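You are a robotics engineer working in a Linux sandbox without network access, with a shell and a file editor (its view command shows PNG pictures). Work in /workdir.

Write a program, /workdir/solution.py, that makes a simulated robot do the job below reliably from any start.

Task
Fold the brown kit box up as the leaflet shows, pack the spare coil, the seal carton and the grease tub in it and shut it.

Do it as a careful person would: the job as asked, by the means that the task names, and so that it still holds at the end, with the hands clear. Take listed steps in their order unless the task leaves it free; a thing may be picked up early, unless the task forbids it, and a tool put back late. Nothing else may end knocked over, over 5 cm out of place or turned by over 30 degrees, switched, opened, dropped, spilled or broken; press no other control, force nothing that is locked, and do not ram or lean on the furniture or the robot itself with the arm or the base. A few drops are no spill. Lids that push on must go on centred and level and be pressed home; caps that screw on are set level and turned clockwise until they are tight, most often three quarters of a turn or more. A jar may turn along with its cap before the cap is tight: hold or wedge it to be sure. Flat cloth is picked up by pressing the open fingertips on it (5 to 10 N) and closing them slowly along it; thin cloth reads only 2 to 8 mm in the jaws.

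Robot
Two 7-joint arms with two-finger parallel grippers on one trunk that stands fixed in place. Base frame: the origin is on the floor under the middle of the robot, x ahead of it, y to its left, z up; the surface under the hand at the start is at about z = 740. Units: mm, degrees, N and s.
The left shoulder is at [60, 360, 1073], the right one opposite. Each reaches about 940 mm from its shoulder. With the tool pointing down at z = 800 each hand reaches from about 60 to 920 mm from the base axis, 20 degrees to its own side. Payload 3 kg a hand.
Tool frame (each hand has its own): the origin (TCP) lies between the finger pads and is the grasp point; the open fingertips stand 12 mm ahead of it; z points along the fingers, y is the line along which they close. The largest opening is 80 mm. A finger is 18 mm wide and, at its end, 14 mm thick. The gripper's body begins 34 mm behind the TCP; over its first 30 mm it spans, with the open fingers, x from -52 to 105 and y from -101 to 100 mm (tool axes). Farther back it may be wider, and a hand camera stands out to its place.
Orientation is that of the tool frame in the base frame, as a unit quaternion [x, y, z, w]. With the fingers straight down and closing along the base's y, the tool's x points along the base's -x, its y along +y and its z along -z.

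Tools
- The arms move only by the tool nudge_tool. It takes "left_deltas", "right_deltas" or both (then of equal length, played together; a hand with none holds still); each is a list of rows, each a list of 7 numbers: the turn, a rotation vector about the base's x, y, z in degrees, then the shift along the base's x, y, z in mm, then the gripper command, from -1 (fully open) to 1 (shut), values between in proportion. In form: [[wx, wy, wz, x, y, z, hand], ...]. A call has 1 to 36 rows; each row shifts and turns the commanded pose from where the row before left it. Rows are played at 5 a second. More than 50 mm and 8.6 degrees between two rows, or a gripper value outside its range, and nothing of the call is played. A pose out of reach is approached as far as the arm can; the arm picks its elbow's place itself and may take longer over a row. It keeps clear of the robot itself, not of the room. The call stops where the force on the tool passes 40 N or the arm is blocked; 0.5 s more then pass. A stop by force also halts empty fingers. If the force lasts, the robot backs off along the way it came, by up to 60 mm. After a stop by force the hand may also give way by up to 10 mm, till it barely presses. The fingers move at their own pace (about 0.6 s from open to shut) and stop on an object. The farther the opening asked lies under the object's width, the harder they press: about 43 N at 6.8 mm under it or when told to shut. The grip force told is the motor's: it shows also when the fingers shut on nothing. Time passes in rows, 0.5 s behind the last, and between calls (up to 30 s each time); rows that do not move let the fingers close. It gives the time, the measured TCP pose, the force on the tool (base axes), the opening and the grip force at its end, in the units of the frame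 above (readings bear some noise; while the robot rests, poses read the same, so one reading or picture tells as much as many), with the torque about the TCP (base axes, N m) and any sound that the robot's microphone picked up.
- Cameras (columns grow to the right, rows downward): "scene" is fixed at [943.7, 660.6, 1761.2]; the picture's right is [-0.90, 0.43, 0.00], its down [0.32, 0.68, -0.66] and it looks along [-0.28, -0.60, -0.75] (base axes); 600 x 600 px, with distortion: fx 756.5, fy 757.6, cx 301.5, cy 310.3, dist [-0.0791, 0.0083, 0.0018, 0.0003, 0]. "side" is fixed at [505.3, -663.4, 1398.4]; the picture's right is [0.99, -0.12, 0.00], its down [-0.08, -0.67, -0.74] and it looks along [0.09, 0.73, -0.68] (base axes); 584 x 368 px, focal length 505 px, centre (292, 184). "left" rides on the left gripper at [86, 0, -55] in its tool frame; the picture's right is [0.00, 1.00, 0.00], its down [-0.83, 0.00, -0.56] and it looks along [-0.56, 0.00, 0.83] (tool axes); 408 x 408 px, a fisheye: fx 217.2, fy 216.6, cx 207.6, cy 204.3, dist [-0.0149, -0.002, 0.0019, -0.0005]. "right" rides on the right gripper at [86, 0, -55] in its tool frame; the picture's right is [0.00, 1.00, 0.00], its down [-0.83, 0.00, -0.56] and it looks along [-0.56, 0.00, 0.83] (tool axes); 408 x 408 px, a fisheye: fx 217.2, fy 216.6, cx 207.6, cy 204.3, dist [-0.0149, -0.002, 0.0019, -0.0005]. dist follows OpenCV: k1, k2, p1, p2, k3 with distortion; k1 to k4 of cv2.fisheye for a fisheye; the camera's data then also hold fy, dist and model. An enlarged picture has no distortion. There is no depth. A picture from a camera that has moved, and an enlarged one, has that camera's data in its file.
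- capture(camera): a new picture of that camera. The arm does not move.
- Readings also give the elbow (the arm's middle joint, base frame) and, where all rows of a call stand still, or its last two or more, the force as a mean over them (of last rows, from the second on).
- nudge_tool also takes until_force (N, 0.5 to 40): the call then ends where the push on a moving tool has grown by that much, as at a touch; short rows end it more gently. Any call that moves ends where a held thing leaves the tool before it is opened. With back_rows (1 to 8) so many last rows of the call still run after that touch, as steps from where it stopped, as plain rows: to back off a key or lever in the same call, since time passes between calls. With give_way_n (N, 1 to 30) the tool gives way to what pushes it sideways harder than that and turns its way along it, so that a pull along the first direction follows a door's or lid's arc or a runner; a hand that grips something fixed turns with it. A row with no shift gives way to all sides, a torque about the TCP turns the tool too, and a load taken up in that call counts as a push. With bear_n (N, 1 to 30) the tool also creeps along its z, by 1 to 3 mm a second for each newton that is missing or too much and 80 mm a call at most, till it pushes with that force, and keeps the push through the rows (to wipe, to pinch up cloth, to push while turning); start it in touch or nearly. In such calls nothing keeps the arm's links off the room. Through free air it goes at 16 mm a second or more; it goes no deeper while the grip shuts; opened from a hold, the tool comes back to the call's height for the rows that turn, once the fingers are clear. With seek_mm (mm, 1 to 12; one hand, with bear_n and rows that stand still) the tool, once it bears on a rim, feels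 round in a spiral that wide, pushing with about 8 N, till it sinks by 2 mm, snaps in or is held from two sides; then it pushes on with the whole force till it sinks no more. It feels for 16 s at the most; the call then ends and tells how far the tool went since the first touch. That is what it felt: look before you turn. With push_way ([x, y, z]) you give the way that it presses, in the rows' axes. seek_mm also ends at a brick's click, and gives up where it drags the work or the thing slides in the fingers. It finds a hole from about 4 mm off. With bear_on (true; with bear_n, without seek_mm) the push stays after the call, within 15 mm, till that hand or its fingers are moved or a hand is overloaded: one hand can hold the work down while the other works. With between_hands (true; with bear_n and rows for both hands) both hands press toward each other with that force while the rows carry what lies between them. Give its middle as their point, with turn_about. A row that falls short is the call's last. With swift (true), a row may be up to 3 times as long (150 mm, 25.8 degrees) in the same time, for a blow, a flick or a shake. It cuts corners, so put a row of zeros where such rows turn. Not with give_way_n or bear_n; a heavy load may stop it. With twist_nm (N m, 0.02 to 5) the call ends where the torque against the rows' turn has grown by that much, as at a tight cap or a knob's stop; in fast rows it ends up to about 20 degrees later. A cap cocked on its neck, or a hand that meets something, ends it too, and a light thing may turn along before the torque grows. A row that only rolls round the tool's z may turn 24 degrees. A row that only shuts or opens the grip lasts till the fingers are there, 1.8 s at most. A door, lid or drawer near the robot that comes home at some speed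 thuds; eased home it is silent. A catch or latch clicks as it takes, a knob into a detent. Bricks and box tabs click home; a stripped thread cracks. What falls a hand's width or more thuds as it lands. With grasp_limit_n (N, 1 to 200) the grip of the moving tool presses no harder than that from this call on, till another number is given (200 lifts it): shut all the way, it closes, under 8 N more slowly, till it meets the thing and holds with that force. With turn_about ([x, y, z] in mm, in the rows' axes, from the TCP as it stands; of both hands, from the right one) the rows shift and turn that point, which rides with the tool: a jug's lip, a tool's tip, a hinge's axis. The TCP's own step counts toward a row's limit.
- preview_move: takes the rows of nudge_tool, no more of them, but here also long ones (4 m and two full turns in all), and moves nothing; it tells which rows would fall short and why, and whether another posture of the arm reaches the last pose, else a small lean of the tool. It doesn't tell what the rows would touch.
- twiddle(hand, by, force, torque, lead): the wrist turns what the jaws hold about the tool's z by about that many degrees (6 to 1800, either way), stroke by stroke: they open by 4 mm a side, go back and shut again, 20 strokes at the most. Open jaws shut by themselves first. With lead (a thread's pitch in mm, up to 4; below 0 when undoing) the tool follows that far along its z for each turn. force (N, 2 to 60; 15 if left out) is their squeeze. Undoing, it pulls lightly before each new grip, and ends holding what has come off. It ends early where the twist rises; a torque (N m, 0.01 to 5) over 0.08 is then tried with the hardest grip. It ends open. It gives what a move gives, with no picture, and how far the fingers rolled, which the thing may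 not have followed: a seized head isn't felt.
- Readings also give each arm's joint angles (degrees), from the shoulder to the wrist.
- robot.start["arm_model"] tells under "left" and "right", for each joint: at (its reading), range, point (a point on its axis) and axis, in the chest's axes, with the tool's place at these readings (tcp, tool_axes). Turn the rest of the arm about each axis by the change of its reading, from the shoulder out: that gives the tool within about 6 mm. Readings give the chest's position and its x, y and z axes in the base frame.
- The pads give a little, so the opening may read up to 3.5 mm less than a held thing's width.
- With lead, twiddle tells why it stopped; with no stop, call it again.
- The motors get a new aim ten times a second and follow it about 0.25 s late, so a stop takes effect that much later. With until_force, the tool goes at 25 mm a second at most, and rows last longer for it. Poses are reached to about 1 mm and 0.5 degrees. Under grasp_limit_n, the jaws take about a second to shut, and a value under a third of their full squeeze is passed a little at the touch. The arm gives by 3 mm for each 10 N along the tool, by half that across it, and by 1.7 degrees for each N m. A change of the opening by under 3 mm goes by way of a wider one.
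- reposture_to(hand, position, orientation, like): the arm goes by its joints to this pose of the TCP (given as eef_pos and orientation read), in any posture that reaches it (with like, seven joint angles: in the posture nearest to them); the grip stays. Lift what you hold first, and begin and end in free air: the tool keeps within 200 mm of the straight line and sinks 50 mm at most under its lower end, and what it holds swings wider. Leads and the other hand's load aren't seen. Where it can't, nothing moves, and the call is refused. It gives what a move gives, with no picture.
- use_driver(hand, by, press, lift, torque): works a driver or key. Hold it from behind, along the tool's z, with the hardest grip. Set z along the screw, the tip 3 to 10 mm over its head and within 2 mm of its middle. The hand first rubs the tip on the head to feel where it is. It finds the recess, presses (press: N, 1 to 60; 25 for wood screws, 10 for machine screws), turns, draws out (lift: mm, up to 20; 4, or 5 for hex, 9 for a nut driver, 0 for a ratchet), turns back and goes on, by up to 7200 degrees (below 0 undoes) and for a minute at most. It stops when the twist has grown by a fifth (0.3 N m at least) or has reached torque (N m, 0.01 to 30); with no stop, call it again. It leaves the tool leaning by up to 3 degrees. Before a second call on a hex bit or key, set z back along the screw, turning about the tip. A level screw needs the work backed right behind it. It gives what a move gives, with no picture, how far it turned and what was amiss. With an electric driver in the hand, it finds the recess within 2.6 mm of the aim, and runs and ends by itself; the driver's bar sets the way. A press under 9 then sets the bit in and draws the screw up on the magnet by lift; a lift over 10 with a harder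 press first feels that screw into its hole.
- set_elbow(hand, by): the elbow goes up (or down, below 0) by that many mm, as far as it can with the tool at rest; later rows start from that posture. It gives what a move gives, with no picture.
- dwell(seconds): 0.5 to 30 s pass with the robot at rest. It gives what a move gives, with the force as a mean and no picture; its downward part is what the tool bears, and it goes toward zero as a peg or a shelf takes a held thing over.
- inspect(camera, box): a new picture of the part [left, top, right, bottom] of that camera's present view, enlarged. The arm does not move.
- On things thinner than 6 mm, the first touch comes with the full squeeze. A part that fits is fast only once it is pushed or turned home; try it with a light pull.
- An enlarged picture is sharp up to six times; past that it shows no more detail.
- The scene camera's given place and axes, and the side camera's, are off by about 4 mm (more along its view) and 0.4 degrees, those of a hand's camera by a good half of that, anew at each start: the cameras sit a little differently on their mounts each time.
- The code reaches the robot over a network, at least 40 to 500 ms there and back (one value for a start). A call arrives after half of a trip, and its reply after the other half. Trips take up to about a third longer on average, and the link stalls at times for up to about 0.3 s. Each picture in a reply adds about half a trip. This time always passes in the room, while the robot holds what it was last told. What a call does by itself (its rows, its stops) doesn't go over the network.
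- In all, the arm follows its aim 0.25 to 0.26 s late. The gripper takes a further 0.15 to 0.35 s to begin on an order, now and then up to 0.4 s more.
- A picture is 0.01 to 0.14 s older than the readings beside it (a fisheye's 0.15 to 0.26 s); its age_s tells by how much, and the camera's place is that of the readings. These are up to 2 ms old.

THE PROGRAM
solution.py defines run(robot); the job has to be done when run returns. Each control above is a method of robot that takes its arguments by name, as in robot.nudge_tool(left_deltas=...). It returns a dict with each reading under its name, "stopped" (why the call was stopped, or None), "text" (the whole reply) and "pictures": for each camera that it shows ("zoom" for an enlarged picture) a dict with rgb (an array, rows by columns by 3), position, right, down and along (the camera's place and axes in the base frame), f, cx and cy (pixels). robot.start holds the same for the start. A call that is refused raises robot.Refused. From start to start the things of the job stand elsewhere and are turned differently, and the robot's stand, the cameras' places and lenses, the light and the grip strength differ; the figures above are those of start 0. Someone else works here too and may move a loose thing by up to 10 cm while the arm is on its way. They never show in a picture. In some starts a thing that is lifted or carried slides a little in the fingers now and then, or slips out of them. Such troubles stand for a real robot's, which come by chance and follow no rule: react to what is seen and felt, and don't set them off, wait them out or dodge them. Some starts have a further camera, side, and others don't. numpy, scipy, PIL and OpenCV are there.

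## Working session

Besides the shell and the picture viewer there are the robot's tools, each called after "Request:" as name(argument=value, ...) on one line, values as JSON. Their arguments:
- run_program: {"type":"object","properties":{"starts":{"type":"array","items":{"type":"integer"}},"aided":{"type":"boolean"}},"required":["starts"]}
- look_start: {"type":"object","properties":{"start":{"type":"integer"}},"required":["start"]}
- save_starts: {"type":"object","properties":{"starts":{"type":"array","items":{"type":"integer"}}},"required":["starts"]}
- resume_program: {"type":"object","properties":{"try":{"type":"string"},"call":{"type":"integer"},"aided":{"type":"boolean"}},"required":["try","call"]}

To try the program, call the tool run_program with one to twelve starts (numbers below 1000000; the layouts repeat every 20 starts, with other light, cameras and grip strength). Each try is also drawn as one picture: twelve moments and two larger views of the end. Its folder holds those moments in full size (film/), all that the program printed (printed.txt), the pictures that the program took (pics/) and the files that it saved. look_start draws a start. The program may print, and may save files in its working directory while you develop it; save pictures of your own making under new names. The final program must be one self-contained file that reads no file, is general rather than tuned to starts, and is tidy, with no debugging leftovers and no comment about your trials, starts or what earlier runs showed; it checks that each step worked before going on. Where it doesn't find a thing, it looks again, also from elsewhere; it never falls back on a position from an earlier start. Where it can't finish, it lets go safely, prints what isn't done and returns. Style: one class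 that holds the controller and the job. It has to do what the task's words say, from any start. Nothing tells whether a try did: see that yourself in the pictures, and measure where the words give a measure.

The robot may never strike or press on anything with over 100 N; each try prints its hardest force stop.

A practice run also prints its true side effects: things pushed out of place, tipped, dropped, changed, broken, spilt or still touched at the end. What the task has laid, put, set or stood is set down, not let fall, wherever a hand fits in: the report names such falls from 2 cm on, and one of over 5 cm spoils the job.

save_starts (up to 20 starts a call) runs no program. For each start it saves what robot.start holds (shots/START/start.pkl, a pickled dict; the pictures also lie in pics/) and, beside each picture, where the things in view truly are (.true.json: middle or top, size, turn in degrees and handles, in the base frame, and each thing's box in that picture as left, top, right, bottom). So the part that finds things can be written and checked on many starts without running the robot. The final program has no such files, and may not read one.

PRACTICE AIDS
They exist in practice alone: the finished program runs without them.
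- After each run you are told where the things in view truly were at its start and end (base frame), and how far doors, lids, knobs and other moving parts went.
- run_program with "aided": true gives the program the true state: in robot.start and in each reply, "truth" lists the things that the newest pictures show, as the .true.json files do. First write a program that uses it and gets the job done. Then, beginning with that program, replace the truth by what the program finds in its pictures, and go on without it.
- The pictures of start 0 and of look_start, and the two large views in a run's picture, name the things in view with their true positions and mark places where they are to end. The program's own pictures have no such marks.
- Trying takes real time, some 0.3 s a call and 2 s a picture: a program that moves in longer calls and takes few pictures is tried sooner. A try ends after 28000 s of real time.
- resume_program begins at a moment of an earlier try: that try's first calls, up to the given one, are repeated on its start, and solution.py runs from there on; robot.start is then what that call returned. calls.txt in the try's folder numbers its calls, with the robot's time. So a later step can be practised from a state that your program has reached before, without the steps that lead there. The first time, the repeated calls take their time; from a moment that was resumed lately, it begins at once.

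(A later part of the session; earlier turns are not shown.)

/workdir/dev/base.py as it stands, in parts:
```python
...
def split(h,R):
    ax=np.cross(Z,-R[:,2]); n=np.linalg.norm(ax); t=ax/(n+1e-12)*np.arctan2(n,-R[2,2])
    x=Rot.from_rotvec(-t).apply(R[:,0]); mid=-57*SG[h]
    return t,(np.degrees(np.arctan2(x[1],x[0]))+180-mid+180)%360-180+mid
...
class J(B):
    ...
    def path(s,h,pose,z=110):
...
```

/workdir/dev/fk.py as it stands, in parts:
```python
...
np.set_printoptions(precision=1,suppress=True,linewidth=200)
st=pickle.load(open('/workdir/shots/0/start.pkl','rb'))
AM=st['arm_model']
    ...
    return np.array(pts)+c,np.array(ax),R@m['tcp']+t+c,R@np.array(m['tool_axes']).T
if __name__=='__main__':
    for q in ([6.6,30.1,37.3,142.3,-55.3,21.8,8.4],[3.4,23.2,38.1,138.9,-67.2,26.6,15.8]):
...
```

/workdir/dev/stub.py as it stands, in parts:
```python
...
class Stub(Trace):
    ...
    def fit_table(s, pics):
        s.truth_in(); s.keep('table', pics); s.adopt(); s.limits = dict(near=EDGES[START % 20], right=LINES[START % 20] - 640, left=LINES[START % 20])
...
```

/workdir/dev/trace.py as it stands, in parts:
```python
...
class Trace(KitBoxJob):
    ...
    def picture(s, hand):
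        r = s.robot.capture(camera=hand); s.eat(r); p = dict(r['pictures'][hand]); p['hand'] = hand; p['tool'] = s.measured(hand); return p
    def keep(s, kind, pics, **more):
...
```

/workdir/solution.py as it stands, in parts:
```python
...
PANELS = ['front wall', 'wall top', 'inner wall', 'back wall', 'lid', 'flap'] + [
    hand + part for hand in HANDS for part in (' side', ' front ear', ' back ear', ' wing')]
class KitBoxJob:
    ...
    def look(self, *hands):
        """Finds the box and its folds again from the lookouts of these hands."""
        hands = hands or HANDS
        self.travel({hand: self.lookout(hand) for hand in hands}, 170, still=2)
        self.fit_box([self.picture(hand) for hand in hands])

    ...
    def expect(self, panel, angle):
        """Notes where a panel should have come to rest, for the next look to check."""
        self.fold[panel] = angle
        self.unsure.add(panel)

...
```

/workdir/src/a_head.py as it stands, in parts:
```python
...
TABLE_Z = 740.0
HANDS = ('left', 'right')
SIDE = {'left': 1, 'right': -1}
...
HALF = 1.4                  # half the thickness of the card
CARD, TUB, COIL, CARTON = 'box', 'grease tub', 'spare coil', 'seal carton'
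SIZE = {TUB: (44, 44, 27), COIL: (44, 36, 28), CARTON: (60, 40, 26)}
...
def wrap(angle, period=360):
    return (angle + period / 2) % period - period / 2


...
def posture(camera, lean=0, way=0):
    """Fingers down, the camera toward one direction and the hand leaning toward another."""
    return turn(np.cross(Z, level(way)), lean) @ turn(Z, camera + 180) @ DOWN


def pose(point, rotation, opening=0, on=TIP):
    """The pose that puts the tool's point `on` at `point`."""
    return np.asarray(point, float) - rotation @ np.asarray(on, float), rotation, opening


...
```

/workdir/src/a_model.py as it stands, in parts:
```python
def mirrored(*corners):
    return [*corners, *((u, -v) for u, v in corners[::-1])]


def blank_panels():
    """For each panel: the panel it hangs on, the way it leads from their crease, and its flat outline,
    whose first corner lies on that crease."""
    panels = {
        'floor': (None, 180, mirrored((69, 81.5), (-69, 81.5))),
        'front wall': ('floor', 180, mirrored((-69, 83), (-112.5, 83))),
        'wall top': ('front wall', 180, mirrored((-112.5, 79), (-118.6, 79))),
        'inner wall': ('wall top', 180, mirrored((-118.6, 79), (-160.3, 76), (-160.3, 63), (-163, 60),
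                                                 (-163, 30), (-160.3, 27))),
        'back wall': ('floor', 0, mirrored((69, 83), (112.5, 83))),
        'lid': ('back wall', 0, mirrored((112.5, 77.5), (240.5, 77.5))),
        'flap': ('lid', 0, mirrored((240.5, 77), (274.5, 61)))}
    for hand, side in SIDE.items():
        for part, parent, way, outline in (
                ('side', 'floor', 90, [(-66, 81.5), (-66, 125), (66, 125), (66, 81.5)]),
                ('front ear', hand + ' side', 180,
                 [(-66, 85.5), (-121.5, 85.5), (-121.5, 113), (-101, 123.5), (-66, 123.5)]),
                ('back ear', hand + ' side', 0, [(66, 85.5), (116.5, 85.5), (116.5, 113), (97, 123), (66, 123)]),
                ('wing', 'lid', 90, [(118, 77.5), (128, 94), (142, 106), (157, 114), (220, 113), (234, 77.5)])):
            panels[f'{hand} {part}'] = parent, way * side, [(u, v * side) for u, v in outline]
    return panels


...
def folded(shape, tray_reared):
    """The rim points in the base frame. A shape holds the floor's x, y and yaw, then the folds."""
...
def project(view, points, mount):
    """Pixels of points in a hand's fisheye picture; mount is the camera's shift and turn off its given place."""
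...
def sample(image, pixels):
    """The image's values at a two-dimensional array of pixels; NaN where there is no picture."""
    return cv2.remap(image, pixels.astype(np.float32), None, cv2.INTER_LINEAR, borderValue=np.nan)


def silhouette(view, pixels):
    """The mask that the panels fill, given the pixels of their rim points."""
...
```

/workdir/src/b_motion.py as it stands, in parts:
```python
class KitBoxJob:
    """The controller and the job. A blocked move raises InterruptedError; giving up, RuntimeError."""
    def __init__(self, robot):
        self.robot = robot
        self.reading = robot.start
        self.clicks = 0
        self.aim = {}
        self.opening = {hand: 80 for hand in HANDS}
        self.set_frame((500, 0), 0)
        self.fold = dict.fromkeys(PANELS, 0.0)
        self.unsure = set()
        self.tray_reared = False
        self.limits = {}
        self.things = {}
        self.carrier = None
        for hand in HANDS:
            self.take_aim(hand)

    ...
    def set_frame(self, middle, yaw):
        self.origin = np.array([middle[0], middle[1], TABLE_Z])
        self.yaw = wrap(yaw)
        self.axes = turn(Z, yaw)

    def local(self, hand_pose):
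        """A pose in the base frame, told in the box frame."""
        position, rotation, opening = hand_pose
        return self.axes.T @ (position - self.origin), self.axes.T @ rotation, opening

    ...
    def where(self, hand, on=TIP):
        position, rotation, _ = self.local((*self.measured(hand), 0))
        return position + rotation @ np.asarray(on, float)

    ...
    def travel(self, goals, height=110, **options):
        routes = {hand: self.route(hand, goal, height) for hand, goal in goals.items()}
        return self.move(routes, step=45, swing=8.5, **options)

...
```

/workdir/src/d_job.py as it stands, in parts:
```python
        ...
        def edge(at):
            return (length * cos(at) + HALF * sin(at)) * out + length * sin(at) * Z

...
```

View /tmp/m.png

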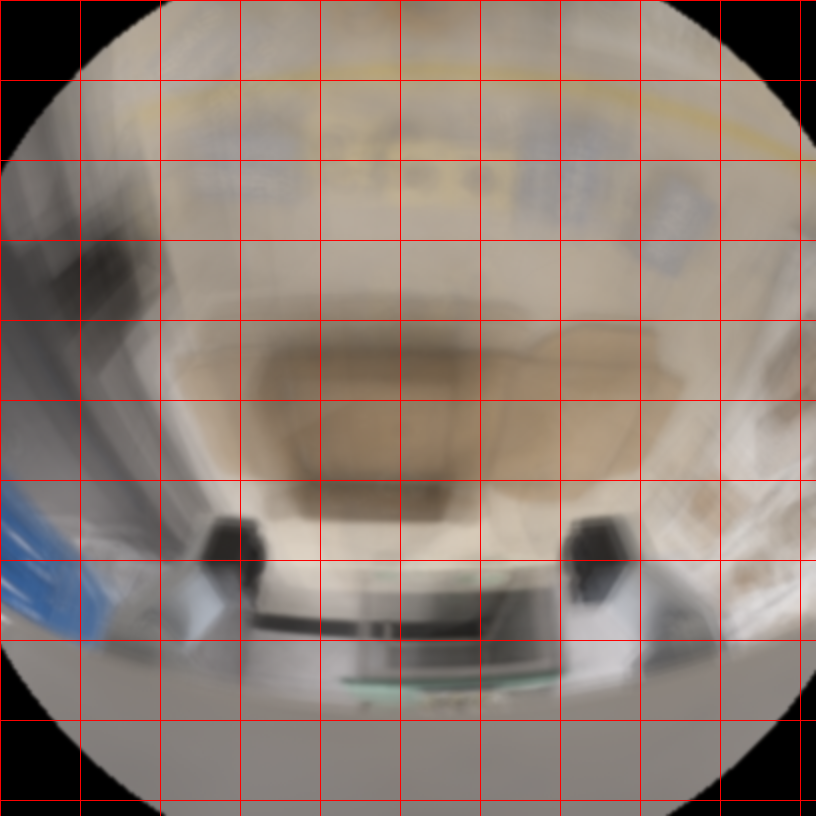

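```bash
cd /workdir && cat > src/c_vision.py <<'E'
    # ---------------------------------------------------------------- seeing

    def picture(self, hand):
        return self.prepared(hand, self.robot.capture(camera=hand)['pictures'][hand])

    def prepared(self, hand, picture):
        """Adds colour maps that shadows do not change; they are NaN where the open hand is in the way."""
        red, green, blue = np.log(picture['rgb'] + np.float32(4)).transpose(2, 0, 1)
        down, across = np.indices(red.shape)
        down, across = (down - picture['cy']) / picture['f'], abs(across - picture['cx']) / picture['f']
        hidden = (down > .6) | (down > .235) & (across > .31) | (np.hypot(down, across) > 1.03)
        cut = cv2.morphologyEx(green, cv2.MORPH_BLACKHAT, np.ones((5, 5), np.uint8))
        view = dict(picture, hand=hand, warmth=red - blue, tint=green - (red + blue) / 2, light=green, cut=cut)
        for layer in ('warmth', 'tint', 'light', 'cut'):
            view[layer] = np.where(hidden, np.float32('nan'), view[layer])
        if hand not in self.table_colour:
            self.table_colour[hand] = self.commonest_colour(view)
        view['warmth'] -= self.table_colour[hand][0]
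        view['tint'] -= self.table_colour[hand][1]
        view['card'] = np.clip(view['warmth'] / CARD_WARMTH, 0, 1)
        return view

    def commonest_colour(self, view):
        """The table's colour, known as the cooler of two common ones that differ as table and card do."""
        warmth, tint = (self.seen_on(view, layer, GRID[50:150, 85:190], 0) for layer in ('warmth', 'tint'))
        levels = np.arange(-.4, .8, .005)
        table, card = (np.array([(abs(warmth - at - more) < .025).sum() for at in levels])
                       for more in (0, CARD_WARMTH))
        on_table = abs(warmth - levels[(table * card).argmax()]) < .05
        return np.median(warmth[on_table]), np.median(tint[on_table])

    def seen_on(self, view, layer, spots, height):
        """What a picture shows at these spots of a level plane."""
        points = np.dstack([spots, np.full(spots.shape[:2], TABLE_Z + height)])
        return sample(view[layer], project(view, points, self.mount[view['hand']]))

    def shape(self):
        return np.r_[self.origin[:2], self.yaw, [self.fold[panel] for panel in FOLDS]]

    def find_edges(self, view, shape, mount, reach):
        """Pairs the rim points on the box's outline with the nearest edges between card and no card."""
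        spot, along, out, face = project(view, folded(shape, self.tray_reared), mount).transpose(1, 0, 2)
        normal = (along - spot)[:, ::-1] * (1, -1)
        normal *= (np.sign(np.sum(normal * (out - spot), axis=1)) / np.linalg.norm(normal, axis=1))[:, None]
        steps = np.arange(-reach - 1.5, reach + 2, .5)
        thickness = abs(np.sum(normal * (face - spot), axis=1))
        across = spot[:, None] + (thickness[:, None] + steps)[..., None] * normal[:, None]
        covered = sample(silhouette(view, spot).astype(np.float32), across)
        card = sample(view['card'], across)
        rim = np.flatnonzero((covered[:, (steps > 1) & (steps < 5)] == 0).all(axis=1) & np.isfinite(card).all(axis=1))
        drop = (card[rim, :-6] - card[rim, 6:]).clip(0)
        best = (drop - .3 * (steps[3:-3] / reach) ** 2).argmax(axis=1)
        near = drop ** 2 * (abs(np.arange(drop.shape[1]) - best[:, None]) < 4) + 1e-9
        miss = near @ steps[3:-3] / near.sum(axis=1)
        found = drop[np.arange(len(rim)), best] > .35
        return rim, normal[rim], miss, found

    def refine(self, views, shape, spread, mount_spread=np.zeros(6)):
        """Fits the shape and the cameras' mounts to the edges, each within about its spread.
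        Tells also what share of the outline was found where the fit has it."""
        first = np.r_[shape, self.mount['left'], self.mount['right']]
        state, spread = first.copy(), np.r_[spread, mount_spread, mount_spread]
        free = np.flatnonzero(spread)

        def mounts(state):
            return dict(zip(HANDS, state[-12:].reshape(2, 6)))

        def offsets(state):
            points = folded(state[:-12], self.tray_reared)[:, 0]
            return np.concatenate([np.sum(project(view, points[rim], mounts(state)[view['hand']]) * normal, axis=1)
                                   for view, (rim, normal, _, _) in zip(views, edges)])

        for reach in (12, 9, 6, 4, 3, 3):
            edges = [self.find_edges(view, state[:-12], mounts(state)[view['hand']], reach) for view in views]
            miss, found = (np.concatenate([edge[k] for edge in edges]) for k in (2, 3))
            now = offsets(state)
            slopes = np.array([(offsets(state + .1 * unit) - now) / .1 for unit in np.eye(len(state))[free]]).T
            change = np.zeros(len(free))
            for _ in range(4):
                weights = found / (1 + ((miss - slopes @ change) / (reach / 3)) ** 2) ** 2
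                change = np.linalg.solve(slopes.T * weights @ slopes + np.diag(spread[free] ** -2.),
                                         slopes.T * weights @ miss + (first - state)[free] / spread[free] ** 2)
            state[free] += change
        return np.sum(found & (abs(miss) < 1.5)) / max(len(miss), 100), state[:-12], mounts(state)

    def likeness(self, views, shape, panel):
        """How well a shape covers the card, and how well this panel's edges lie on cut edges."""
        total, points = 0, folded(shape, self.tray_reared)[:, 0]
        for view in views:
            pixels = project(view, points, self.mount[view['hand']])
            total += np.nansum(view['card'][silhouette(view, pixels) > 0] - .5)
            if 'ear' in panel:
                top = pixels[OWNER == panel][abs(RIMS[panel][:, 0, 1]) > 112]
                total += 150 * np.nansum(np.sqrt(sample(view['cut'], top[None]).clip(0, .5)))
        return total

    def swing(self, views, shape):
        """Tries each panel in doubt at all its angles."""
        shape = shape.copy()
        for k, panel in enumerate(FOLDS, 3):
            if panel in self.unsure:
                angles, scores = np.arange(-60 * ('ear' in panel), 121, 3), []
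                for shape[k] in angles:
                    scores.append(self.likeness(views, shape, panel) - .4 * abs(shape[k] - self.fold[panel]))
                shape[k] = angles[np.argmax(scores)]
        return shape

    def search(self, views):
        """The place and yaw, anywhere on the table, at which all the sure panels lie on card."""
        shape, maps, best = self.shape(), {}, []
        sure = ~np.isin(OWNER, list(self.unsure))
        rows, columns = np.subtract(GRID.shape[:2], 140)
        bias = 1e-4 * np.linalg.norm(GRID[70:-70, 70:-70] - self.origin[:2], axis=2)
        for yaw in range(0, 360, 3):
            points = folded(np.r_[0, 0, self.yaw + yaw, shape[3:]], self.tray_reared)[sure][::3]
            total = 0
            for x, y, height in np.rint((5 * points[:, 0] - 4 * points[:, 2] - TABLE_Z * Z) / (4, 4, 8)).astype(int):
                if height not in maps:
                    maps[height] = np.mean([np.nan_to_num(self.seen_on(view, 'card', GRID, 8 * height), nan=.6)
                                            for view in views], axis=0)
                total = total + maps[height][70 + x:70 + x + rows, 70 + y:70 + y + columns]
            total = total / len(points) - bias - 1e-4 * abs(wrap(yaw))
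            spot = GRID[70:-70, 70:-70].reshape(-1, 2)[total.argmax()]
            best.append((total.max(), *spot, self.yaw + yaw))
        return np.r_[max(best)[1:], shape[3:]]

    def fit_box(self, views):
        """Finds the box and its folds in these pictures; tells whether that worked."""
        spread = np.r_[30, 30, 10, [15 if panel in self.unsure else 2 if self.fold[panel] > 5 else .5
                                    for panel in FOLDS]]
        fits = []
        for guess in (self.shape, lambda: self.search(views)):
            share, shape, _ = self.refine(views, guess(), spread)
            if self.unsure:
                shape[3:] = self.shape()[3:]
                share, shape, _ = self.refine(views, self.swing(views, shape), np.minimum(spread, 8))
            fits.append((share, list(shape)))
            if share > .75:
                break
        share, shape = max(fits)
        self.share = share
        if share < .45:
            return False
        self.set_frame(shape[:2], shape[2])
        self.fold, self.unsure = dict(zip(FOLDS, shape[3:])), set()
        return True

    def fit_mounts(self, views):
        spread = np.r_[30, 30, 10, np.zeros(len(FOLDS))]
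        share, _, mounts = self.refine(views, self.shape(), spread, np.repeat((2.5, .3), 3))
        self.share = share
        if share > .6:
            self.mount = mounts

    def lookout(self, hand):
        side = SIDE[hand]
        x, y, _ = self.origin + 40 * self.axes[:, 0]
        return self.local(pose((min(x, 620), y + 170 * side, TABLE_Z + 200), posture(90 * side, 10, 90 * side), 80))

    def look(self, *hands):
        """Finds the box and its folds again from the lookouts of these hands."""
        hands = hands or HANDS
        self.travel({hand: self.lookout(hand) for hand in hands}, 170, still=2)
        self.fit_box([self.picture(hand) for hand in hands])

    def expect(self, panel, angle):
        """Notes where a panel should have come to rest, for the next look to check."""
        self.fold[panel] = angle
        self.unsure.add(panel)

    def survey(self):
        self.travel({hand: self.local(pose((480, 200 * SIDE[hand], TABLE_Z + 290), posture(90 * SIDE[hand]), 80))
                     for hand in HANDS}, 290, still=2)
        self.fit_table([self.picture(hand) for hand in HANDS])

    def calibrate(self):
        pictures = []
        for u, camera in ((-10, 180), (130, 20)):
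            self.travel({hand: pose((u, 170 * SIDE[hand], 200), posture(camera * SIDE[hand]), 80)
                         for hand in HANDS}, 170, still=2)
            pictures += [self.picture(hand) for hand in HANDS]
        self.fit_mounts(pictures)

E
python3 - <<'E'
import re
p='/workdir/src/a_head.py'; s=open(p).read()
s=s.replace("CARD, TUB, COIL, CARTON = 'box', 'grease tub', 'spare coil', 'seal carton'","""CARD_WARMTH = .22           # by how much log(red / blue) of the card exceeds that of the table
WING, FLAP = 94, 60         # the angles at which wings and flap are to rest before the lid is shut
GRID = np.mgrid[60:1100:4., -600:560:4.].transpose(1, 2, 0)
TUB, COIL, CARTON = 'grease tub', 'spare coil', 'seal carton'""")
open(p,'w').write(s)
p='/workdir/src/b_motion.py'; s=open(p).read()
s=s.replace("self.fold = dict.fromkeys(PANELS, 0.0)","self.fold = dict.fromkeys(FOLDS, 0.0)")
s=s.replace("        self.limits = {}\n","        self.mount = {hand: np.zeros(6) for hand in HANDS}\n        self.table_colour = {}\n        self.limits = {}\n")
open(p,'w').write(s)
p='/workdir/src/c_vision.py'; s=open(p).read()
s=s.replace("GRID[50:150, 85:190]","GRID[85:175, 85:195]")
open(p,'w').write(s)
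E
cat > dev/vt.py <<'E'
import sys,glob,pickle,time,types,numpy as np,cv2
src=''.join(open(f).read() for f in sorted(glob.glob('/workdir/src/*.py')))
S=types.ModuleType('S'); exec(compile(src,'sol','exec'),S.__dict__)
np.set_printoptions(precision=1,suppress=True,linewidth=200)
START0=pickle.load(open('/workdir/shots/0/start.pkl','rb'))
class R: start=START0
def short(k): return ''.join(w[0] for w in k.split())
def load(j,f):
    d=pickle.load(open(f,'rb'))
    if 'hand' not in d['pics'][0]: return None,None
    keys=('position','right','down','along','f','cx','cy','fy','dist','rgb')
    return d,[j.prepared(p['hand'],{k:p[k] for k in keys}) for p in d['pics']]
def draw(j,views,shape=None,k=3):
    out=[]; shape=j.shape() if shape is None else shape
    for v in views:
        im=cv2.resize(v['rgb'][:,:,::-1],None,fx=k,fy=k,interpolation=cv2.INTER_CUBIC)
        q=S.project(v,S.folded(shape,j.tray_reared)[:,0],j.mount[v['hand']])
        for x,y in (q+.5)*k: cv2.circle(im,(int(x),int(y)),1,(255,0,0),-1)
        rim,n,miss,found=j.find_edges(v,shape,j.mount[v['hand']],3)
        for i,m,f in zip(rim,miss,found): cv2.circle(im,tuple(((q[i]+.5)*k).astype(int)),2,(0,200,0) if f and abs(m)<1.5 else (0,0,255),-1)
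        out.append(im[100*k:330*k,50*k:360*k])
    return out
def replay(run,verbose=True,hook=None):
    j=S.KitBoxJob(R); errs=[]
    for f in sorted(glob.glob(run+'/v*.pkl')):
        d,views=load(j,f)
        if d is None or d['kind']=='thing': continue
        t0=time.time()
        if d['kind']=='mount':
            j.fit_mounts(views)
            if verbose: print('mount',f'{j.share:.2f}',j.mount)
            continue
        if d['kind']=='box':
            if np.linalg.norm(d['origin'][:2]-lastpose[0][:2])>.5 or abs(S.wrap(d['yaw']-lastpose[1]))>.1: j.set_frame(d['origin'],d['yaw'])
            for p in d['unsure']: j.expect(p,d['fold'][p])
            for h in S.HANDS:
                if h+' side' in d['unsure'] and d['fold'][h+' side']>60:
                    for e in ('front','back'): j.expect(f'{h} {e} ear',-30)
            if 'front wall' in d['unsure']: j.unsure|={'wall top','inner wall'}
            j.tray_reared=d['reared']
        uns=set(j.unsure); ok=j.fit_box(views); lastpose=d['pose']
        e=j.axes.T@(j.origin-d['pose'][0]); ey=S.wrap(j.yaw-d['pose'][1])
        fe={p:(j.fold[p],d['T'][p]['now']) for p in S.FOLDS if p in d['T']}
        errs.append((f,e[0],e[1],ey,j.share,fe,uns,len(views)))
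        if verbose: print(f[-14:-4],len(views),ok,f'{j.share:.2f} e {e[0]:.1f} {e[1]:.1f} {ey:.1f} t{time.time()-t0:.1f}',*[f"{'*'*(p in uns)}{short(p)}={a:.0f}/{b:.0f}" for p,(a,b) in fe.items() if abs(a-b)>3 or p in uns])
        if hook: hook(j,f,d,views)
    return errs
if __name__=='__main__':
    for r in sys.argv[1:]: replay(r)
E
python3 dev/vt.py runs/046_start140
```

```text
v001_table 2 True 1.00 e -0.7 -1.9 -0.5 t1.6
0/v003_box 2 True 1.00 e -0.4 -2.3 -0.4 t0.3
0/v004_box 2 True 1.00 e -0.4 -2.3 -0.4 t0.3
0/v005_box 2 True 1.00 e -1.1 -1.9 0.4 t0.4
0/v006_box 2 True 0.99 e -0.5 -1.9 0.5 t0.3
mount 0.91 {'left': array([ 2.1, -0.1, -1.5,  0.1, -0.1,  0.3]), 'right': array([-1.2,  0. ,  2.7, -0.2, -0.1,  0. ])}
0/v008_box 2 True 1.00 e 0.7 -0.5 0.3 t0.3
0/v009_box 1 True 0.83 e -0.4 -0.1 0.3 t0.7 *rs=24/24
0/v010_box 2 True 0.98 e 0.2 -1.0 0.2 t1.5 *rs=94/90 *rfe=-36/-32 *rbe=-34/-32
0/v011_box 1 True 0.72 e 0.7 -1.3 0.2 t2.2 *ls=19/23 rs=94/90 rfe=-36/-32
0/v012_box 2 True 0.86 e 0.5 -1.1 0.1 t1.4 *ls=91/90 *lfe=105/-30 *lbe=93/-30 rs=94/90 rfe=-36/-32
0/v013_box 1 True 0.74 e 1.0 1.6 -0.5 t1.6 lfe=105/-30 lbe=93/-30 rfe=-36/-32
0/v014_box 2 True 0.91 e 0.6 -0.9 0.1 t1.0 ls=86/81 lfe=105/-30 *lbe=83/84 rs=93/90 rfe=-36/-32
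0/v015_box 1 True 0.79 e 0.2 1.2 -0.5 t0.3 ls=86/81 lfe=105/-30 rfe=-36/-32
0/v016_box 2 True 0.98 e 0.3 -0.6 0.0 t1.0 *lfe=86/84 rfe=-36/-32
0/v017_box 1 True 0.86 e 0.3 -1.0 0.3 t0.2 rfe=-36/-32
0/v018_box 2 True 0.98 e 0.2 -0.9 0.1 t0.9 rs=89/83 rfe=-36/-32 *rbe=85/85
0/v019_box 1 True 0.88 e -0.3 -0.2 0.5 t0.2 rs=88/83 rfe=-36/-32
0/v020_box 2 True 0.96 e 0.6 -0.2 0.0 t1.0 rs=89/84 *rfe=111/85
0/v021_box 2 True 0.95 e -0.1 -0.5 -0.6 t1.1 *fw=-1/0 *wt=9/13 *iw=3/-2 rs=89/84 rfe=111/85
0/v022_box 2 True 0.95 e 0.1 0.2 0.4 t1.2 *fw=10/11 *wt=14/15 *iw=4/0 rs=89/84 rfe=111/85
0/v023_box 1 True 0.82 e 2.2 0.1 -0.1 t0.2 iw=4/0 ls=86/90 rfe=111/85
0/v024_box 2 True 0.99 e 0.6 -0.2 0.3 t1.7 *fw=89/89 *wt=90/84 *iw=90/95 lfe=82/90 rs=93/90 rfe=111/90
0/v025_box 2 True 0.98 e -0.1 -0.6 0.3 t1.0 wt=91/84 iw=90/95 *bw=39/39 lfe=85/90 rs=95/90 rfe=111/90
0/v026_box 1 True 0.96 e -0.1 1.7 -0.1 t0.6 wt=91/84 iw=90/95 lfe=85/90 *lw=22/22 rs=95/90 rfe=111/90
0/v027_box 2 True 0.98 e -0.0 -0.2 0.5 t1.2 wt=91/84 iw=90/95 lfe=86/90 *lw=101/95 rs=96/90 rfe=111/90
0/v028_box 1 True 0.95 e -0.5 -1.1 0.4 t0.9 wt=91/84 iw=90/95 lfe=85/90 lw=100/95 rs=96/90 rfe=111/90 *rw=24/24
0/v029_box 2 True 0.98 e 0.1 -1.0 0.3 t1.1 wt=91/84 iw=90/95 lfe=86/90 lw=100/95 rs=96/90 rfe=111/90 *rw=98/94
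0/v030_box 1 True 0.95 e -0.8 -1.3 0.0 t0.8 wt=91/84 iw=90/95 *f=31/26 lfe=86/90 lw=100/95 rs=96/90 rfe=111/90 rw=98/94
0/v031_box 2 True 0.98 e -0.3 -0.8 0.0 t1.2 wt=91/84 iw=90/95 *f=55/59 lfe=86/90 lw=99/95 rs=96/90 rfe=111/90 rw=99/94
0/v032_box 2 True 0.95 e -0.7 -0.6 0.1 t1.1 wt=91/84 iw=90/95 *bw=36/37 lfe=84/90 lw=99/95 rs=94/90 rfe=111/90 rw=100/94
0/v034_box 2 True 0.96 e -0.6 -0.4 0.1 t0.4 wt=91/84 iw=90/95 lfe=83/90 lw=99/95 rs=94/90 rfe=111/90 rw=100/94
0/v036_box 2 True 0.96 e -0.2 0.4 -0.3 t0.4 wt=91/84 iw=90/95 lfe=82/90 lw=98/95 rs=93/90 rfe=111/90 rw=100/94
0/v038_box 2 True 0.96 e -0.3 0.2 -0.2 t0.4 wt=91/84 iw=90/95 lfe=82/90 rs=93/90 rfe=111/90 rw=100/94
0/v040_box 2 True 0.95 e -0.1 0.3 -0.2 t0.5 wt=91/84 iw=90/95 lfe=82/90 rs=94/90 rfe=111/90 rw=99/94
0/v042_box 2 True 0.96 e 0.3 -0.2 -0.6 t0.4 wt=91/84 iw=90/95 lfe=82/90 rs=93/90 rfe=111/90 rw=99/94
0/v044_box 2 True 0.95 e 0.1 -0.3 -0.6 t0.5 wt=91/84 iw=90/95 l=2/-1 lfe=82/90 rs=94/90 rfe=111/90 rw=99/94
0/v045_box 2 True 0.99 e 0.8 -0.1 0.1 t1.5 wt=91/84 iw=90/95 *bw=87/87 *l=108/96 *f=90/83 lfe=81/90 lbe=81/89 lw=98/94 rs=94/90 rfe=111/90 rbe=83/89 rw=99/93
0/v046_box 2 True 0.99 e 0.7 -0.2 0.2 t0.3 wt=91/84 iw=90/95 l=108/96 f=90/83 lfe=81/90 lbe=80/89 lw=97/94 rs=95/90 rfe=111/90 rbe=82/89 rw=99/93
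0/v047_box 2 True 0.99 e 0.6 -0.1 0.1 t0.3 wt=91/84 iw=90/95 l=108/96 f=90/83 lfe=81/90 lbe=81/89 rs=94/90 rfe=111/90 rbe=81/89 rw=99/93
```

```bash
cd /workdir && python3 - <<'E'
p='/workdir/src/c_vision.py'; s=open(p).read()
s=s.replace("""        view['card'] = np.clip(view['warmth'] / CARD_WARMTH, 0, 1)
""","""        view['card'] = np.clip(view['warmth'] / CARD_WARMTH, 0, 1)
        view['brown'] = np.exp(red) * (1 - np.exp(-view['warmth']))
""")
s=s.replace("""        card = sample(view['card'], across)
""","""        card, brown = sample(view['card'], across), sample(view['brown'], across)
""")
s=s.replace("near = drop ** 2 * (abs(np.arange(drop.shape[1]) - best[:, None]) < 4) + 1e-9","near = (brown[rim, 1:-5] - brown[rim, 5:-1]).clip(0) ** 2 * (abs(np.arange(drop.shape[1]) - best[:, None]) < 6) + 1e-9")
open(p,'w').write(s)
E
cat > dev/vb.py <<'E'
import sys; sys.path.insert(0,'/workdir/dev'); from vt import *
from collections import defaultdict
acc=defaultdict(list); flat=defaultdict(list)
RP=np.concatenate([S.RIMS[n] for n in S.PANELS])
def hook(j,f,d,views):
    if len(views)<2 or not j.mount['left'].any(): return
    if any(p not in d['T'] for p in S.FOLDS): return
    sh=np.r_[j.shape()[:3],[d['T'][p]['now'] for p in S.FOLDS]]
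    sp=np.r_[30,30,10,np.zeros(14)]
    _,sh,_=j.refine(views,sh,sp)
    for v in views:
        rim,n,miss,found=j.find_edges(v,sh,j.mount[v['hand']],3)
        for i,m,fo in zip(rim,miss,found):
            if not fo: continue
            name=S.OWNER[i]; out=RP[i,2]-RP[i,0]; own='own' if RP[i,0,1]*S.SIDE[v['hand']]>0 else 'far'
            ang=0 if name=='floor' else d['T'][name]['now']
            key=(name.replace('left ','').replace('right ',''),int(round(np.degrees(np.arctan2(out[1]*np.sign(RP[i,0,1]),out[0])))),own,'flat' if abs(ang)<8 else 'up' if ang>70 else 'mid')
            acc[key].append(m)
for r in sys.argv[1:]: replay(r,False,hook)
for k in sorted(acc):
    if len(acc[k])>60: print(k,len(acc[k]),f'{np.median(acc[k]):.2f} {np.std(acc[k]):.2f}')
E
python3 dev/vb.py runs/046_start140 runs/044_start58 runs/043_start21 runs/046_start73
```

```text
('back ear', -90, 'own', 'mid') 197 0.06 0.53
('back ear', 0, 'far', 'mid') 114 -0.55 0.26
('back ear', 0, 'own', 'mid') 73 -0.01 0.23
('back ear', 63, 'far', 'mid') 95 -0.46 0.42
('back ear', 63, 'far', 'up') 308 -0.26 0.42
('back ear', 90, 'far', 'flat') 63 0.04 0.30
('back ear', 90, 'far', 'mid') 133 -0.30 0.38
('back ear', 90, 'far', 'up') 742 -0.25 0.47
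('back ear', 90, 'own', 'flat') 63 -0.27 0.89
('back wall', 0, 'far', 'up') 98 -0.41 0.30
('back wall', 0, 'own', 'up') 106 -0.25 0.36
('back wall', 90, 'far', 'flat') 362 -0.29 0.41
('back wall', 90, 'far', 'mid') 281 -0.59 0.25
('back wall', 90, 'own', 'flat') 452 -0.99 0.79
('back wall', 90, 'own', 'mid') 578 -0.93 0.65
('flap', 0, 'far', 'flat') 1170 0.38 0.33
('flap', 0, 'far', 'mid') 90 0.50 0.85
('flap', 0, 'own', 'flat') 1074 0.49 0.36
('flap', 0, 'own', 'mid') 73 0.50 0.35
('flap', 65, 'far', 'flat') 720 -0.39 0.39
('flap', 65, 'own', 'flat') 714 -1.15 0.66
('flap', 65, 'own', 'mid') 312 -0.98 0.75
('floor', -180, 'far', 'flat') 216 0.27 0.54
('floor', -180, 'own', 'flat') 226 0.83 1.00
('floor', 90, 'far', 'flat') 73 -0.07 0.81
('floor', 90, 'own', 'flat') 3773 -0.17 0.74
('floor', 180, 'far', 'flat') 235 0.71 1.08
('floor', 180, 'own', 'flat') 164 0.31 0.51
('front ear', -180, 'far', 'mid') 61 -0.24 0.47
('front ear', -180, 'own', 'mid') 96 0.43 0.53
('front ear', -90, 'far', 'mid') 86 -0.24 0.74
('front ear', -90, 'own', 'mid') 256 -0.09 0.60
('front ear', 90, 'far', 'flat') 72 0.08 0.40
('front ear', 90, 'far', 'mid') 121 -0.36 0.60
('front ear', 90, 'far', 'up') 246 -0.37 0.35
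('front ear', 90, 'own', 'flat') 72 -0.59 0.85
('front ear', 117, 'far', 'up') 142 -0.26 0.35
('front wall', -180, 'far', 'up') 447 -0.22 0.45
('front wall', -180, 'own', 'up') 459 0.00 0.30
('front wall', 0, 'far', 'up') 476 -0.24 0.90
('front wall', 0, 'own', 'up') 450 -0.24 0.84
('front wall', 90, 'far', 'flat') 170 0.20 0.53
('front wall', 90, 'far', 'up') 266 0.11 0.86
('front wall', 90, 'own', 'flat') 277 -0.40 0.83
('front wall', 90, 'own', 'mid') 72 -0.20 0.73
('front wall', 90, 'own', 'up') 471 -0.52 0.68
('front wall', 180, 'far', 'up') 449 0.05 0.38
('front wall', 180, 'own', 'up') 459 -0.31 0.34
('inner wall', -180, 'far', 'flat') 479 0.10 0.29
('inner wall', -180, 'own', 'flat') 480 0.48 0.56
('inner wall', 94, 'far', 'flat') 564 0.08 0.51
('inner wall', 94, 'own', 'flat') 471 -0.29 0.77
('inner wall', 138, 'far', 'flat') 63 0.23 0.48
('inner wall', 180, 'far', 'flat') 541 0.39 0.51
('inner wall', 180, 'own', 'flat') 469 0.07 0.35
('lid', 90, 'far', 'flat') 288 0.22 0.46
('lid', 90, 'own', 'flat') 1435 -0.25 0.56
('side', -90, 'own', 'up') 3650 -0.35 0.71
('side', 0, 'far', 'up') 81 0.60 0.52
('side', 90, 'far', 'flat') 243 0.06 0.40
('side', 90, 'far', 'up') 3529 -0.24 0.52
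('side', 90, 'own', 'flat') 243 -0.38 0.91
('wall top', 0, 'far', 'up') 866 0.15 0.52
('wall top', 0, 'own', 'up') 864 0.11 0.37
('wall top', 90, 'far', 'flat') 79 0.15 0.56
('wall top', 90, 'far', 'up') 155 0.07 0.51
('wing', -90, 'own', 'up') 1216 -0.38 0.52
('wing', 22, 'far', 'flat') 646 0.13 0.36
('wing', 22, 'far', 'up') 108 0.04 0.50
('wing', 22, 'own', 'flat') 611 0.03 0.36
('wing', 89, 'far', 'flat') 882 -0.23 0.29
('wing', 89, 'far', 'up') 359 -1.07 0.86
('wing', 89, 'own', 'flat') 1060 -0.97 0.64
('wing', 118, 'far', 'flat') 324 -0.45 0.29
('wing', 118, 'far', 'up') 212 -0.99 0.43
('wing', 118, 'own', 'flat') 326 -1.15 0.60
('wing', 131, 'far', 'flat') 324 -0.07 0.29
('wing', 131, 'far', 'up') 212 -0.48 0.55
('wing', 131, 'own', 'flat') 329 -0.51 0.75
('wing', 149, 'far', 'flat') 280 0.37 0.22
('wing', 149, 'far', 'up') 210 0.08 0.65
('wing', 149, 'own', 'flat') 263 0.17 0.80
```

```bash
cd /workdir && cat > dev/vo.py <<'E'
import sys; sys.path.insert(0,'/workdir/dev'); from vt import *
K=6
us,vs=np.arange(-175,290,1/K),np.arange(0,135,1/K); Uu,Vv=np.meshgrid(us,vs)
tot=0;n=0
for run in sorted(glob.glob('runs/04[3-6]*')):
    fs=sorted(glob.glob(run+'/v*.pkl')); m=[f for f in fs if 'mount' in f]
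    if not m: continue
    j=S.KitBoxJob(R); load(j,fs[0]); d,views=load(j,m[0]); j.set_frame(d['origin'],d['yaw'])
    sh,sp=j.shape(),np.r_[30,30,10,np.zeros(14)]
    share,sh,j.mount=j.refine(views,sh,sp,np.repeat((2.5,.3),3)); j.set_frame(sh[:2],sh[2]); print(run,f'{share:.2f}',j.mount)
    for v in views:
        v['r']=np.exp(v['light']); 
        for s in (1,-1):
            sp=(np.dstack([Uu,s*Vv,0*Uu])@j.axes.T+j.origin)[...,:2]
            a=np.dstack([j.seen_on(v,l,sp,2.8) for l in ('brown','r')]); a/=np.nanmedian(a[:300,1000:1500],axis=(0,1))
            w=np.isfinite(a)*(1/np.linalg.norm(np.dstack([sp,740+0*Uu])-v['position'],axis=2)[...,None]*250)**6
            if np.isfinite(a).any(): tot=tot+np.nan_to_num(a)*w; n=n+w
np.save('/tmp/avg.npy',tot/n)
E
python3 dev/vo.py 2>&1 | grep -v Warn; cat > dev/vo2.py <<'E'
import sys; sys.path.insert(0,'/workdir/dev'); from vt import *
a=np.load('/tmp/avg.npy'); K=6
im=np.dstack([np.clip(a[...,0]*170+30,0,255)]*3).astype(np.uint8)
for n,(p,w,o) in S.PANELS.items():
    cv2.polylines(im,[np.int32((np.array(o)+(175,0))*K)],True,(0,0,255),1)
im=im[::-1]; im=im[:-100]
cv2.imwrite('/tmp/m.png',np.vstack([im[:,:1395],im[:,1395:]]))
E
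python3 dev/vo2.py
```

```text
runs/043_start100 0.95 {'left': array([ 2.5,  0.2, -6.3,  0.2, -0.2, -0.2]), 'right': array([ 1.7, -0.8, -0.1, -0.2, -0.2, -0.1])}
runs/043_start21 0.97 {'left': array([ 1.2,  0.9, -3.8, -0. , -0.2,  0.2]), 'right': array([ 0. , -1.6,  1.9,  0.1, -0.2, -0.1])}
runs/043_start23 0.93 {'left': array([ 0.7,  1.4,  2.3, -0.1, -0.2,  0.2]), 'right': array([-0.2,  0.5, -2.4, -0.1,  0.2, -0.1])}
runs/043_start33 0.95 {'left': array([ 3.3,  1.4, -1.1,  0.1, -0.5, -0. ]), 'right': array([-0.7, -0.5, -1.4, -0.3,  0.2, -0.3])}
runs/043_start80 0.94 {'left': array([ 3.2,  1.7, -0.6,  0.2, -0.2, -0.1]), 'right': array([ 0.1, -2.7, -1.6,  0.3,  0.1, -0.3])}
runs/044_start120 0.94 {'left': array([ 3.6, -1.6, -4.4,  0.1, -0.3,  0.1]), 'right': array([-2.4,  1.2, -3.5, -0. , -0. , -0.1])}
runs/044_start41 0.96 {'left': array([ 1.3,  3.6,  0.6,  0.1, -0.5,  0.2]), 'right': array([ 0.5, -1.3,  3.3, -0.2,  0.1, -0. ])}
runs/044_start43 0.94 {'left': array([ 0.4, -0.1, -0.2, -0.1, -0.7,  0.3]), 'right': array([-0.7, -0.1,  4.2, -0.1,  0.1, -0.2])}
runs/044_start53 0.95 {'left': array([ 3. ,  0.3,  1.1,  0.2, -0.1, -0.2]), 'right': array([-1.7, -1.5,  0.4,  0.1,  0.2, -0.3])}
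runs/044_start58 0.89 {'left': array([ 6.4, -2. , -2.2,  0.4, -0.4, -0.2]), 'right': array([ 0.6, -0.4,  2.5,  0.1, -0.1, -0.1])}
runs/046_start140 0.94 {'left': array([ 2.6,  0.8, -1.9,  0.2, -0.2,  0.3]), 'right': array([-1.5,  0.3,  2.4, -0.2, -0. , -0. ])}
runs/046_start61 0.94 {'left': array([-1.2,  0.2, -2.1, -0.2, -0.3, -0. ]), 'right': array([ 0.7, -0.3, -1.6, -0.1,  0.2, -0.5])}
runs/046_start73 0.97 {'left': array([ 0.9,  2.6, -3. ,  0.4, -0.3, -0.1]), 'right': array([ 1.9, -0.9, -0.3,  0.1, -0.1, -0. ])}
```

View /tmp/m.png

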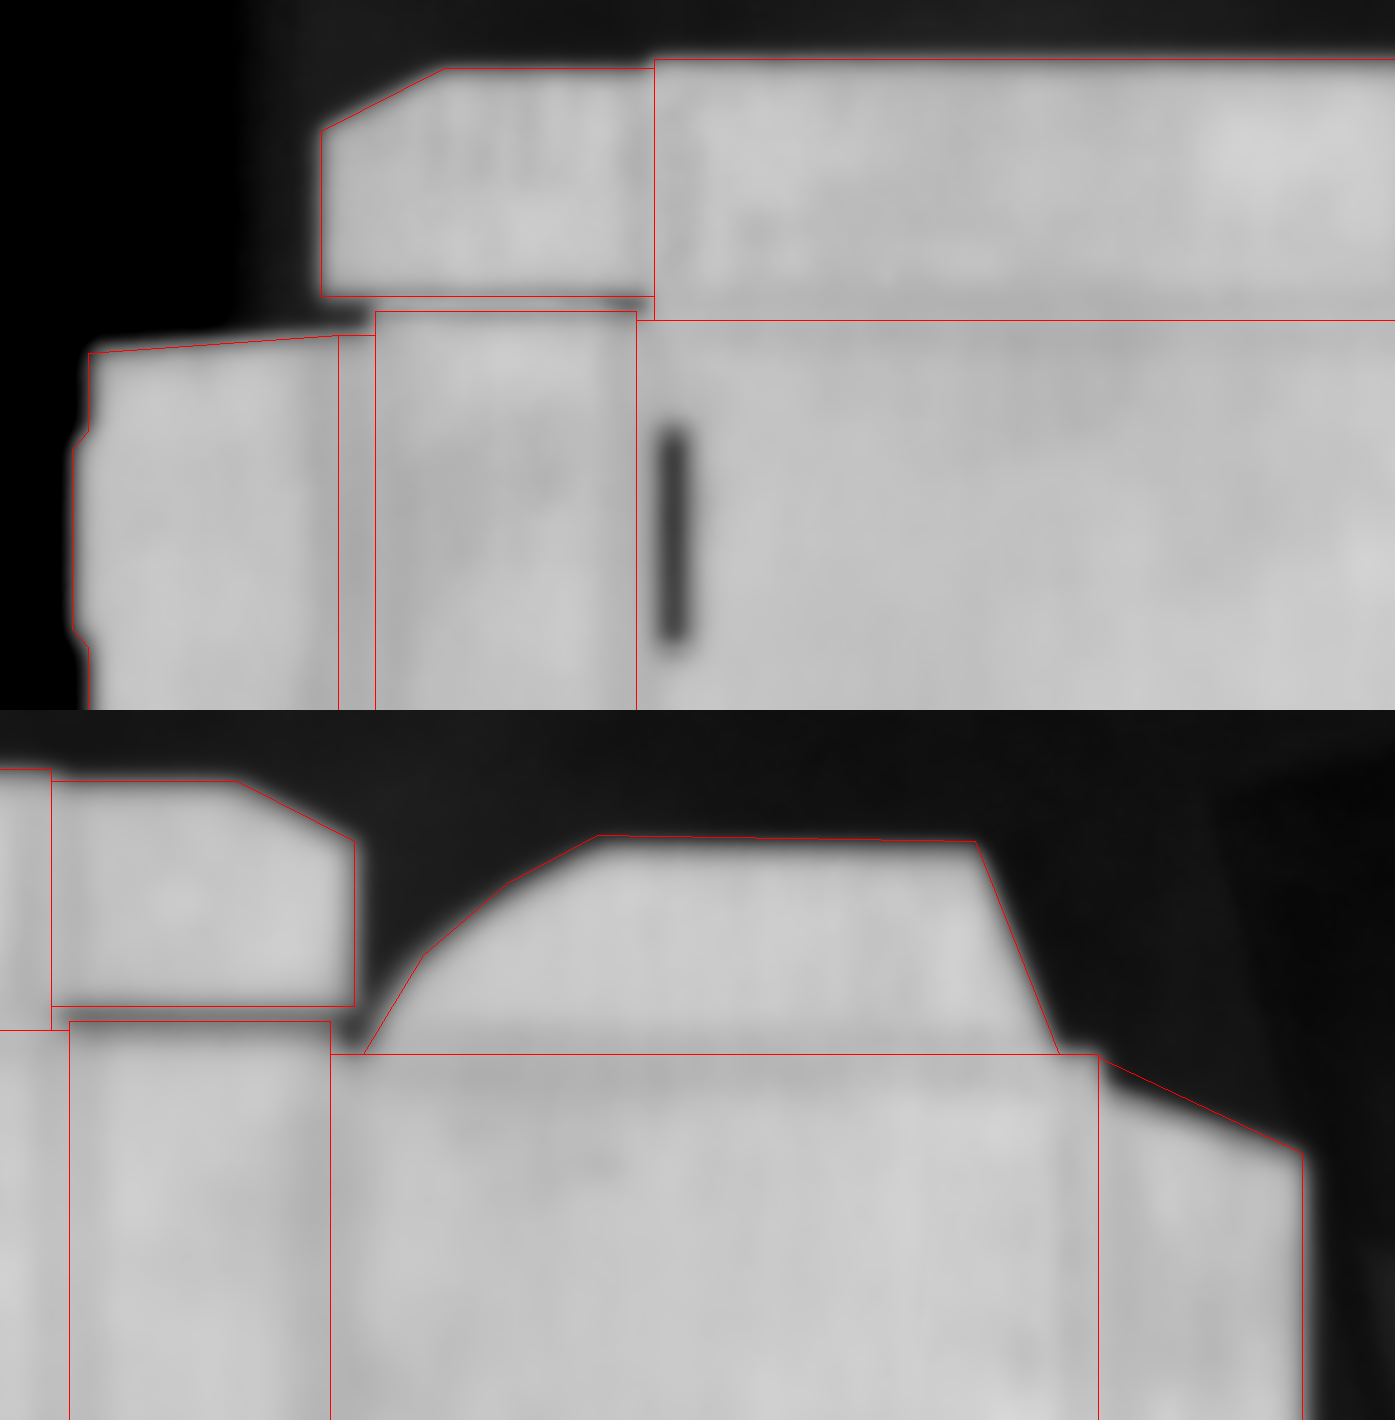

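```bash
cd /workdir && python3 - <<'E'
p='/workdir/src/a_model.py'; s=open(p).read()
s=s.replace("""mirrored((-118.6, 79), (-160.3, 76), (-160.3, 63), (-163, 60),
                                                 (-163, 30), (-160.3, 27))),""","""mirrored((-118.6, 79), (-160.3, 76), (-162.7, 61))),""")
s=s.replace("mirrored((-118.6, 79), (-160.3, 76), (-162.7, 61))","mirrored((-118.6, 79), (-160.3, 76), (-160.3, 63), (-162.7, 60),\n                                                 (-162.7, 30), (-160.3, 27))")
s=s.replace("mirrored((69, 83), (112.5, 83))","mirrored((69, 82), (112.5, 82))")
s=s.replace("mirrored((240.5, 77), (274.5, 61))","mirrored((240.5, 74.5), (275.2, 60.3))")
s=s.replace("[(118, 77.5), (128, 94), (142, 106), (157, 114), (220, 113), (234, 77.5)]","[(118, 77.5), (128, 94), (142, 105.5), (158, 112.5), (220, 112.3), (234, 77.5)]")
open(p,'w').write(s)
E
python3 dev/vo.py 2>&1 | grep -v Warn | sed 's/array//g'; cat > dev/ve.py <<'E'
import sys; sys.path.insert(0,'/workdir/dev'); from vt import *
rec=[]
def hook(j,f,d,views):
    if len(views)<2: return
    sh=j.shape()
    for k,p in enumerate(S.FOLDS,3):
        if 'ear' in p and p in d['T']: sh[k]=d['T'][p]['now']; j.fold[p]=sh[k]
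    if j.fold['front wall']>40: return
    for k,p in enumerate(S.FOLDS,3):
        if 'ear' in p and p in d['T'] and j.fold[p.split()[0]+' side']>60:
            s2=sh.copy(); A=np.arange(-60,121,3); reg=[];cut=[]
            for s2[k] in A:
                pts=S.folded(s2,False)[:,0]; r=0;c=[]
                for v in views:
                    px=S.project(v,pts,j.mount[v['hand']]); r+=np.nansum(v['card'][S.silhouette(v,px)>0]-.5)
                    c.append(S.sample(v['cut'],px[S.OWNER==p][None])[0])
                reg.append(r); cut.append(c if views[0]['hand'] in p else c[::-1])
            rec.append((f,p,sh[k],np.array(reg),np.array(cut)))
for r in sys.argv[1:]: replay(r,False,hook)
pickle.dump(rec,open('/tmp/ears.pkl','wb')); print(len(rec))
E
time python3 dev/ve.py runs/046_start{140,61,73,63} runs/044_start{58,41,43,53} runs/043_start{21,23,33,80,100}
```

```text
runs/043_start100 1.00 {'left': ([ 2.2, -0.5, -6.2,  0.1, -0.2, -0.3]), 'right': ([ 1.9, -1.4, -0. , -0.3, -0.2,  0. ])}
runs/043_start21 1.00 {'left': ([ 1. ,  0.3, -3.8, -0.1, -0.1,  0.1]), 'right': ([ 0.1, -1.7,  2.1,  0.1, -0.2, -0.1])}
runs/043_start23 1.00 {'left': ([ 0.4,  0.9,  2.4, -0.1, -0.1,  0.1]), 'right': ([ 0.1, -0.1, -2.3, -0.2,  0.1,  0.1])}
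runs/043_start33 1.00 {'left': ([ 2.9,  0.7, -1.1,  0.1, -0.4, -0.1]), 'right': ([-0.3, -1.1, -1.4, -0.3,  0.1, -0.2])}
runs/043_start80 0.99 {'left': ([ 2.8,  1.2, -0.7,  0.1, -0.1, -0.1]), 'right': ([ 0. , -3.1, -1.5,  0.2,  0.1, -0.2])}
runs/044_start120 1.00 {'left': ([ 3. , -2.3, -4.4,  0.1, -0.2,  0. ]), 'right': ([-2.3,  0.6, -3.3, -0.1, -0.1,  0. ])}
runs/044_start41 1.00 {'left': ([ 1.1,  3. ,  0.7,  0. , -0.5,  0.1]), 'right': ([ 0.7, -1.7,  3.3, -0.3, -0. ,  0.1])}
runs/044_start43 0.99 {'left': ([ 0.6, -0.8, -0.1, -0.2, -0.7,  0.1]), 'right': ([-0.3, -0.4,  4.2, -0.2,  0. , -0. ])}
runs/044_start53 0.98 {'left': ([ 2.8, -0. ,  1.2,  0.2, -0.1, -0.2]), 'right': ([-1.6, -1.9,  0.4,  0.1,  0.2, -0.3])}
runs/044_start58 0.94 {'left': ([ 6. , -2.6, -2.3,  0.3, -0.4, -0.3]), 'right': ([ 0.5, -0.8,  2.6,  0. , -0.1, -0.1])}
runs/046_start140 0.98 {'left': ([ 2.2,  0.1, -1.8,  0.1, -0.1,  0.2]), 'right': ([-1.2, -0.4,  2.6, -0.2, -0.1,  0.1])}
runs/046_start61 1.00 {'left': ([-1.5, -0.4, -2.1, -0.3, -0.2, -0.1]), 'right': ([ 0.9, -0.7, -1.5, -0.1,  0.2, -0.4])}
runs/046_start73 0.99 {'left': ([ 0.9,  2.4, -2.9,  0.4, -0.3, -0.1]), 'right': ([ 2. , -0.8, -0.3,  0.1, -0.2,  0. ])}
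Still running in the background as job /tmp/bash_jobs.1000/be21ce74ad8a (pid 6397).
```

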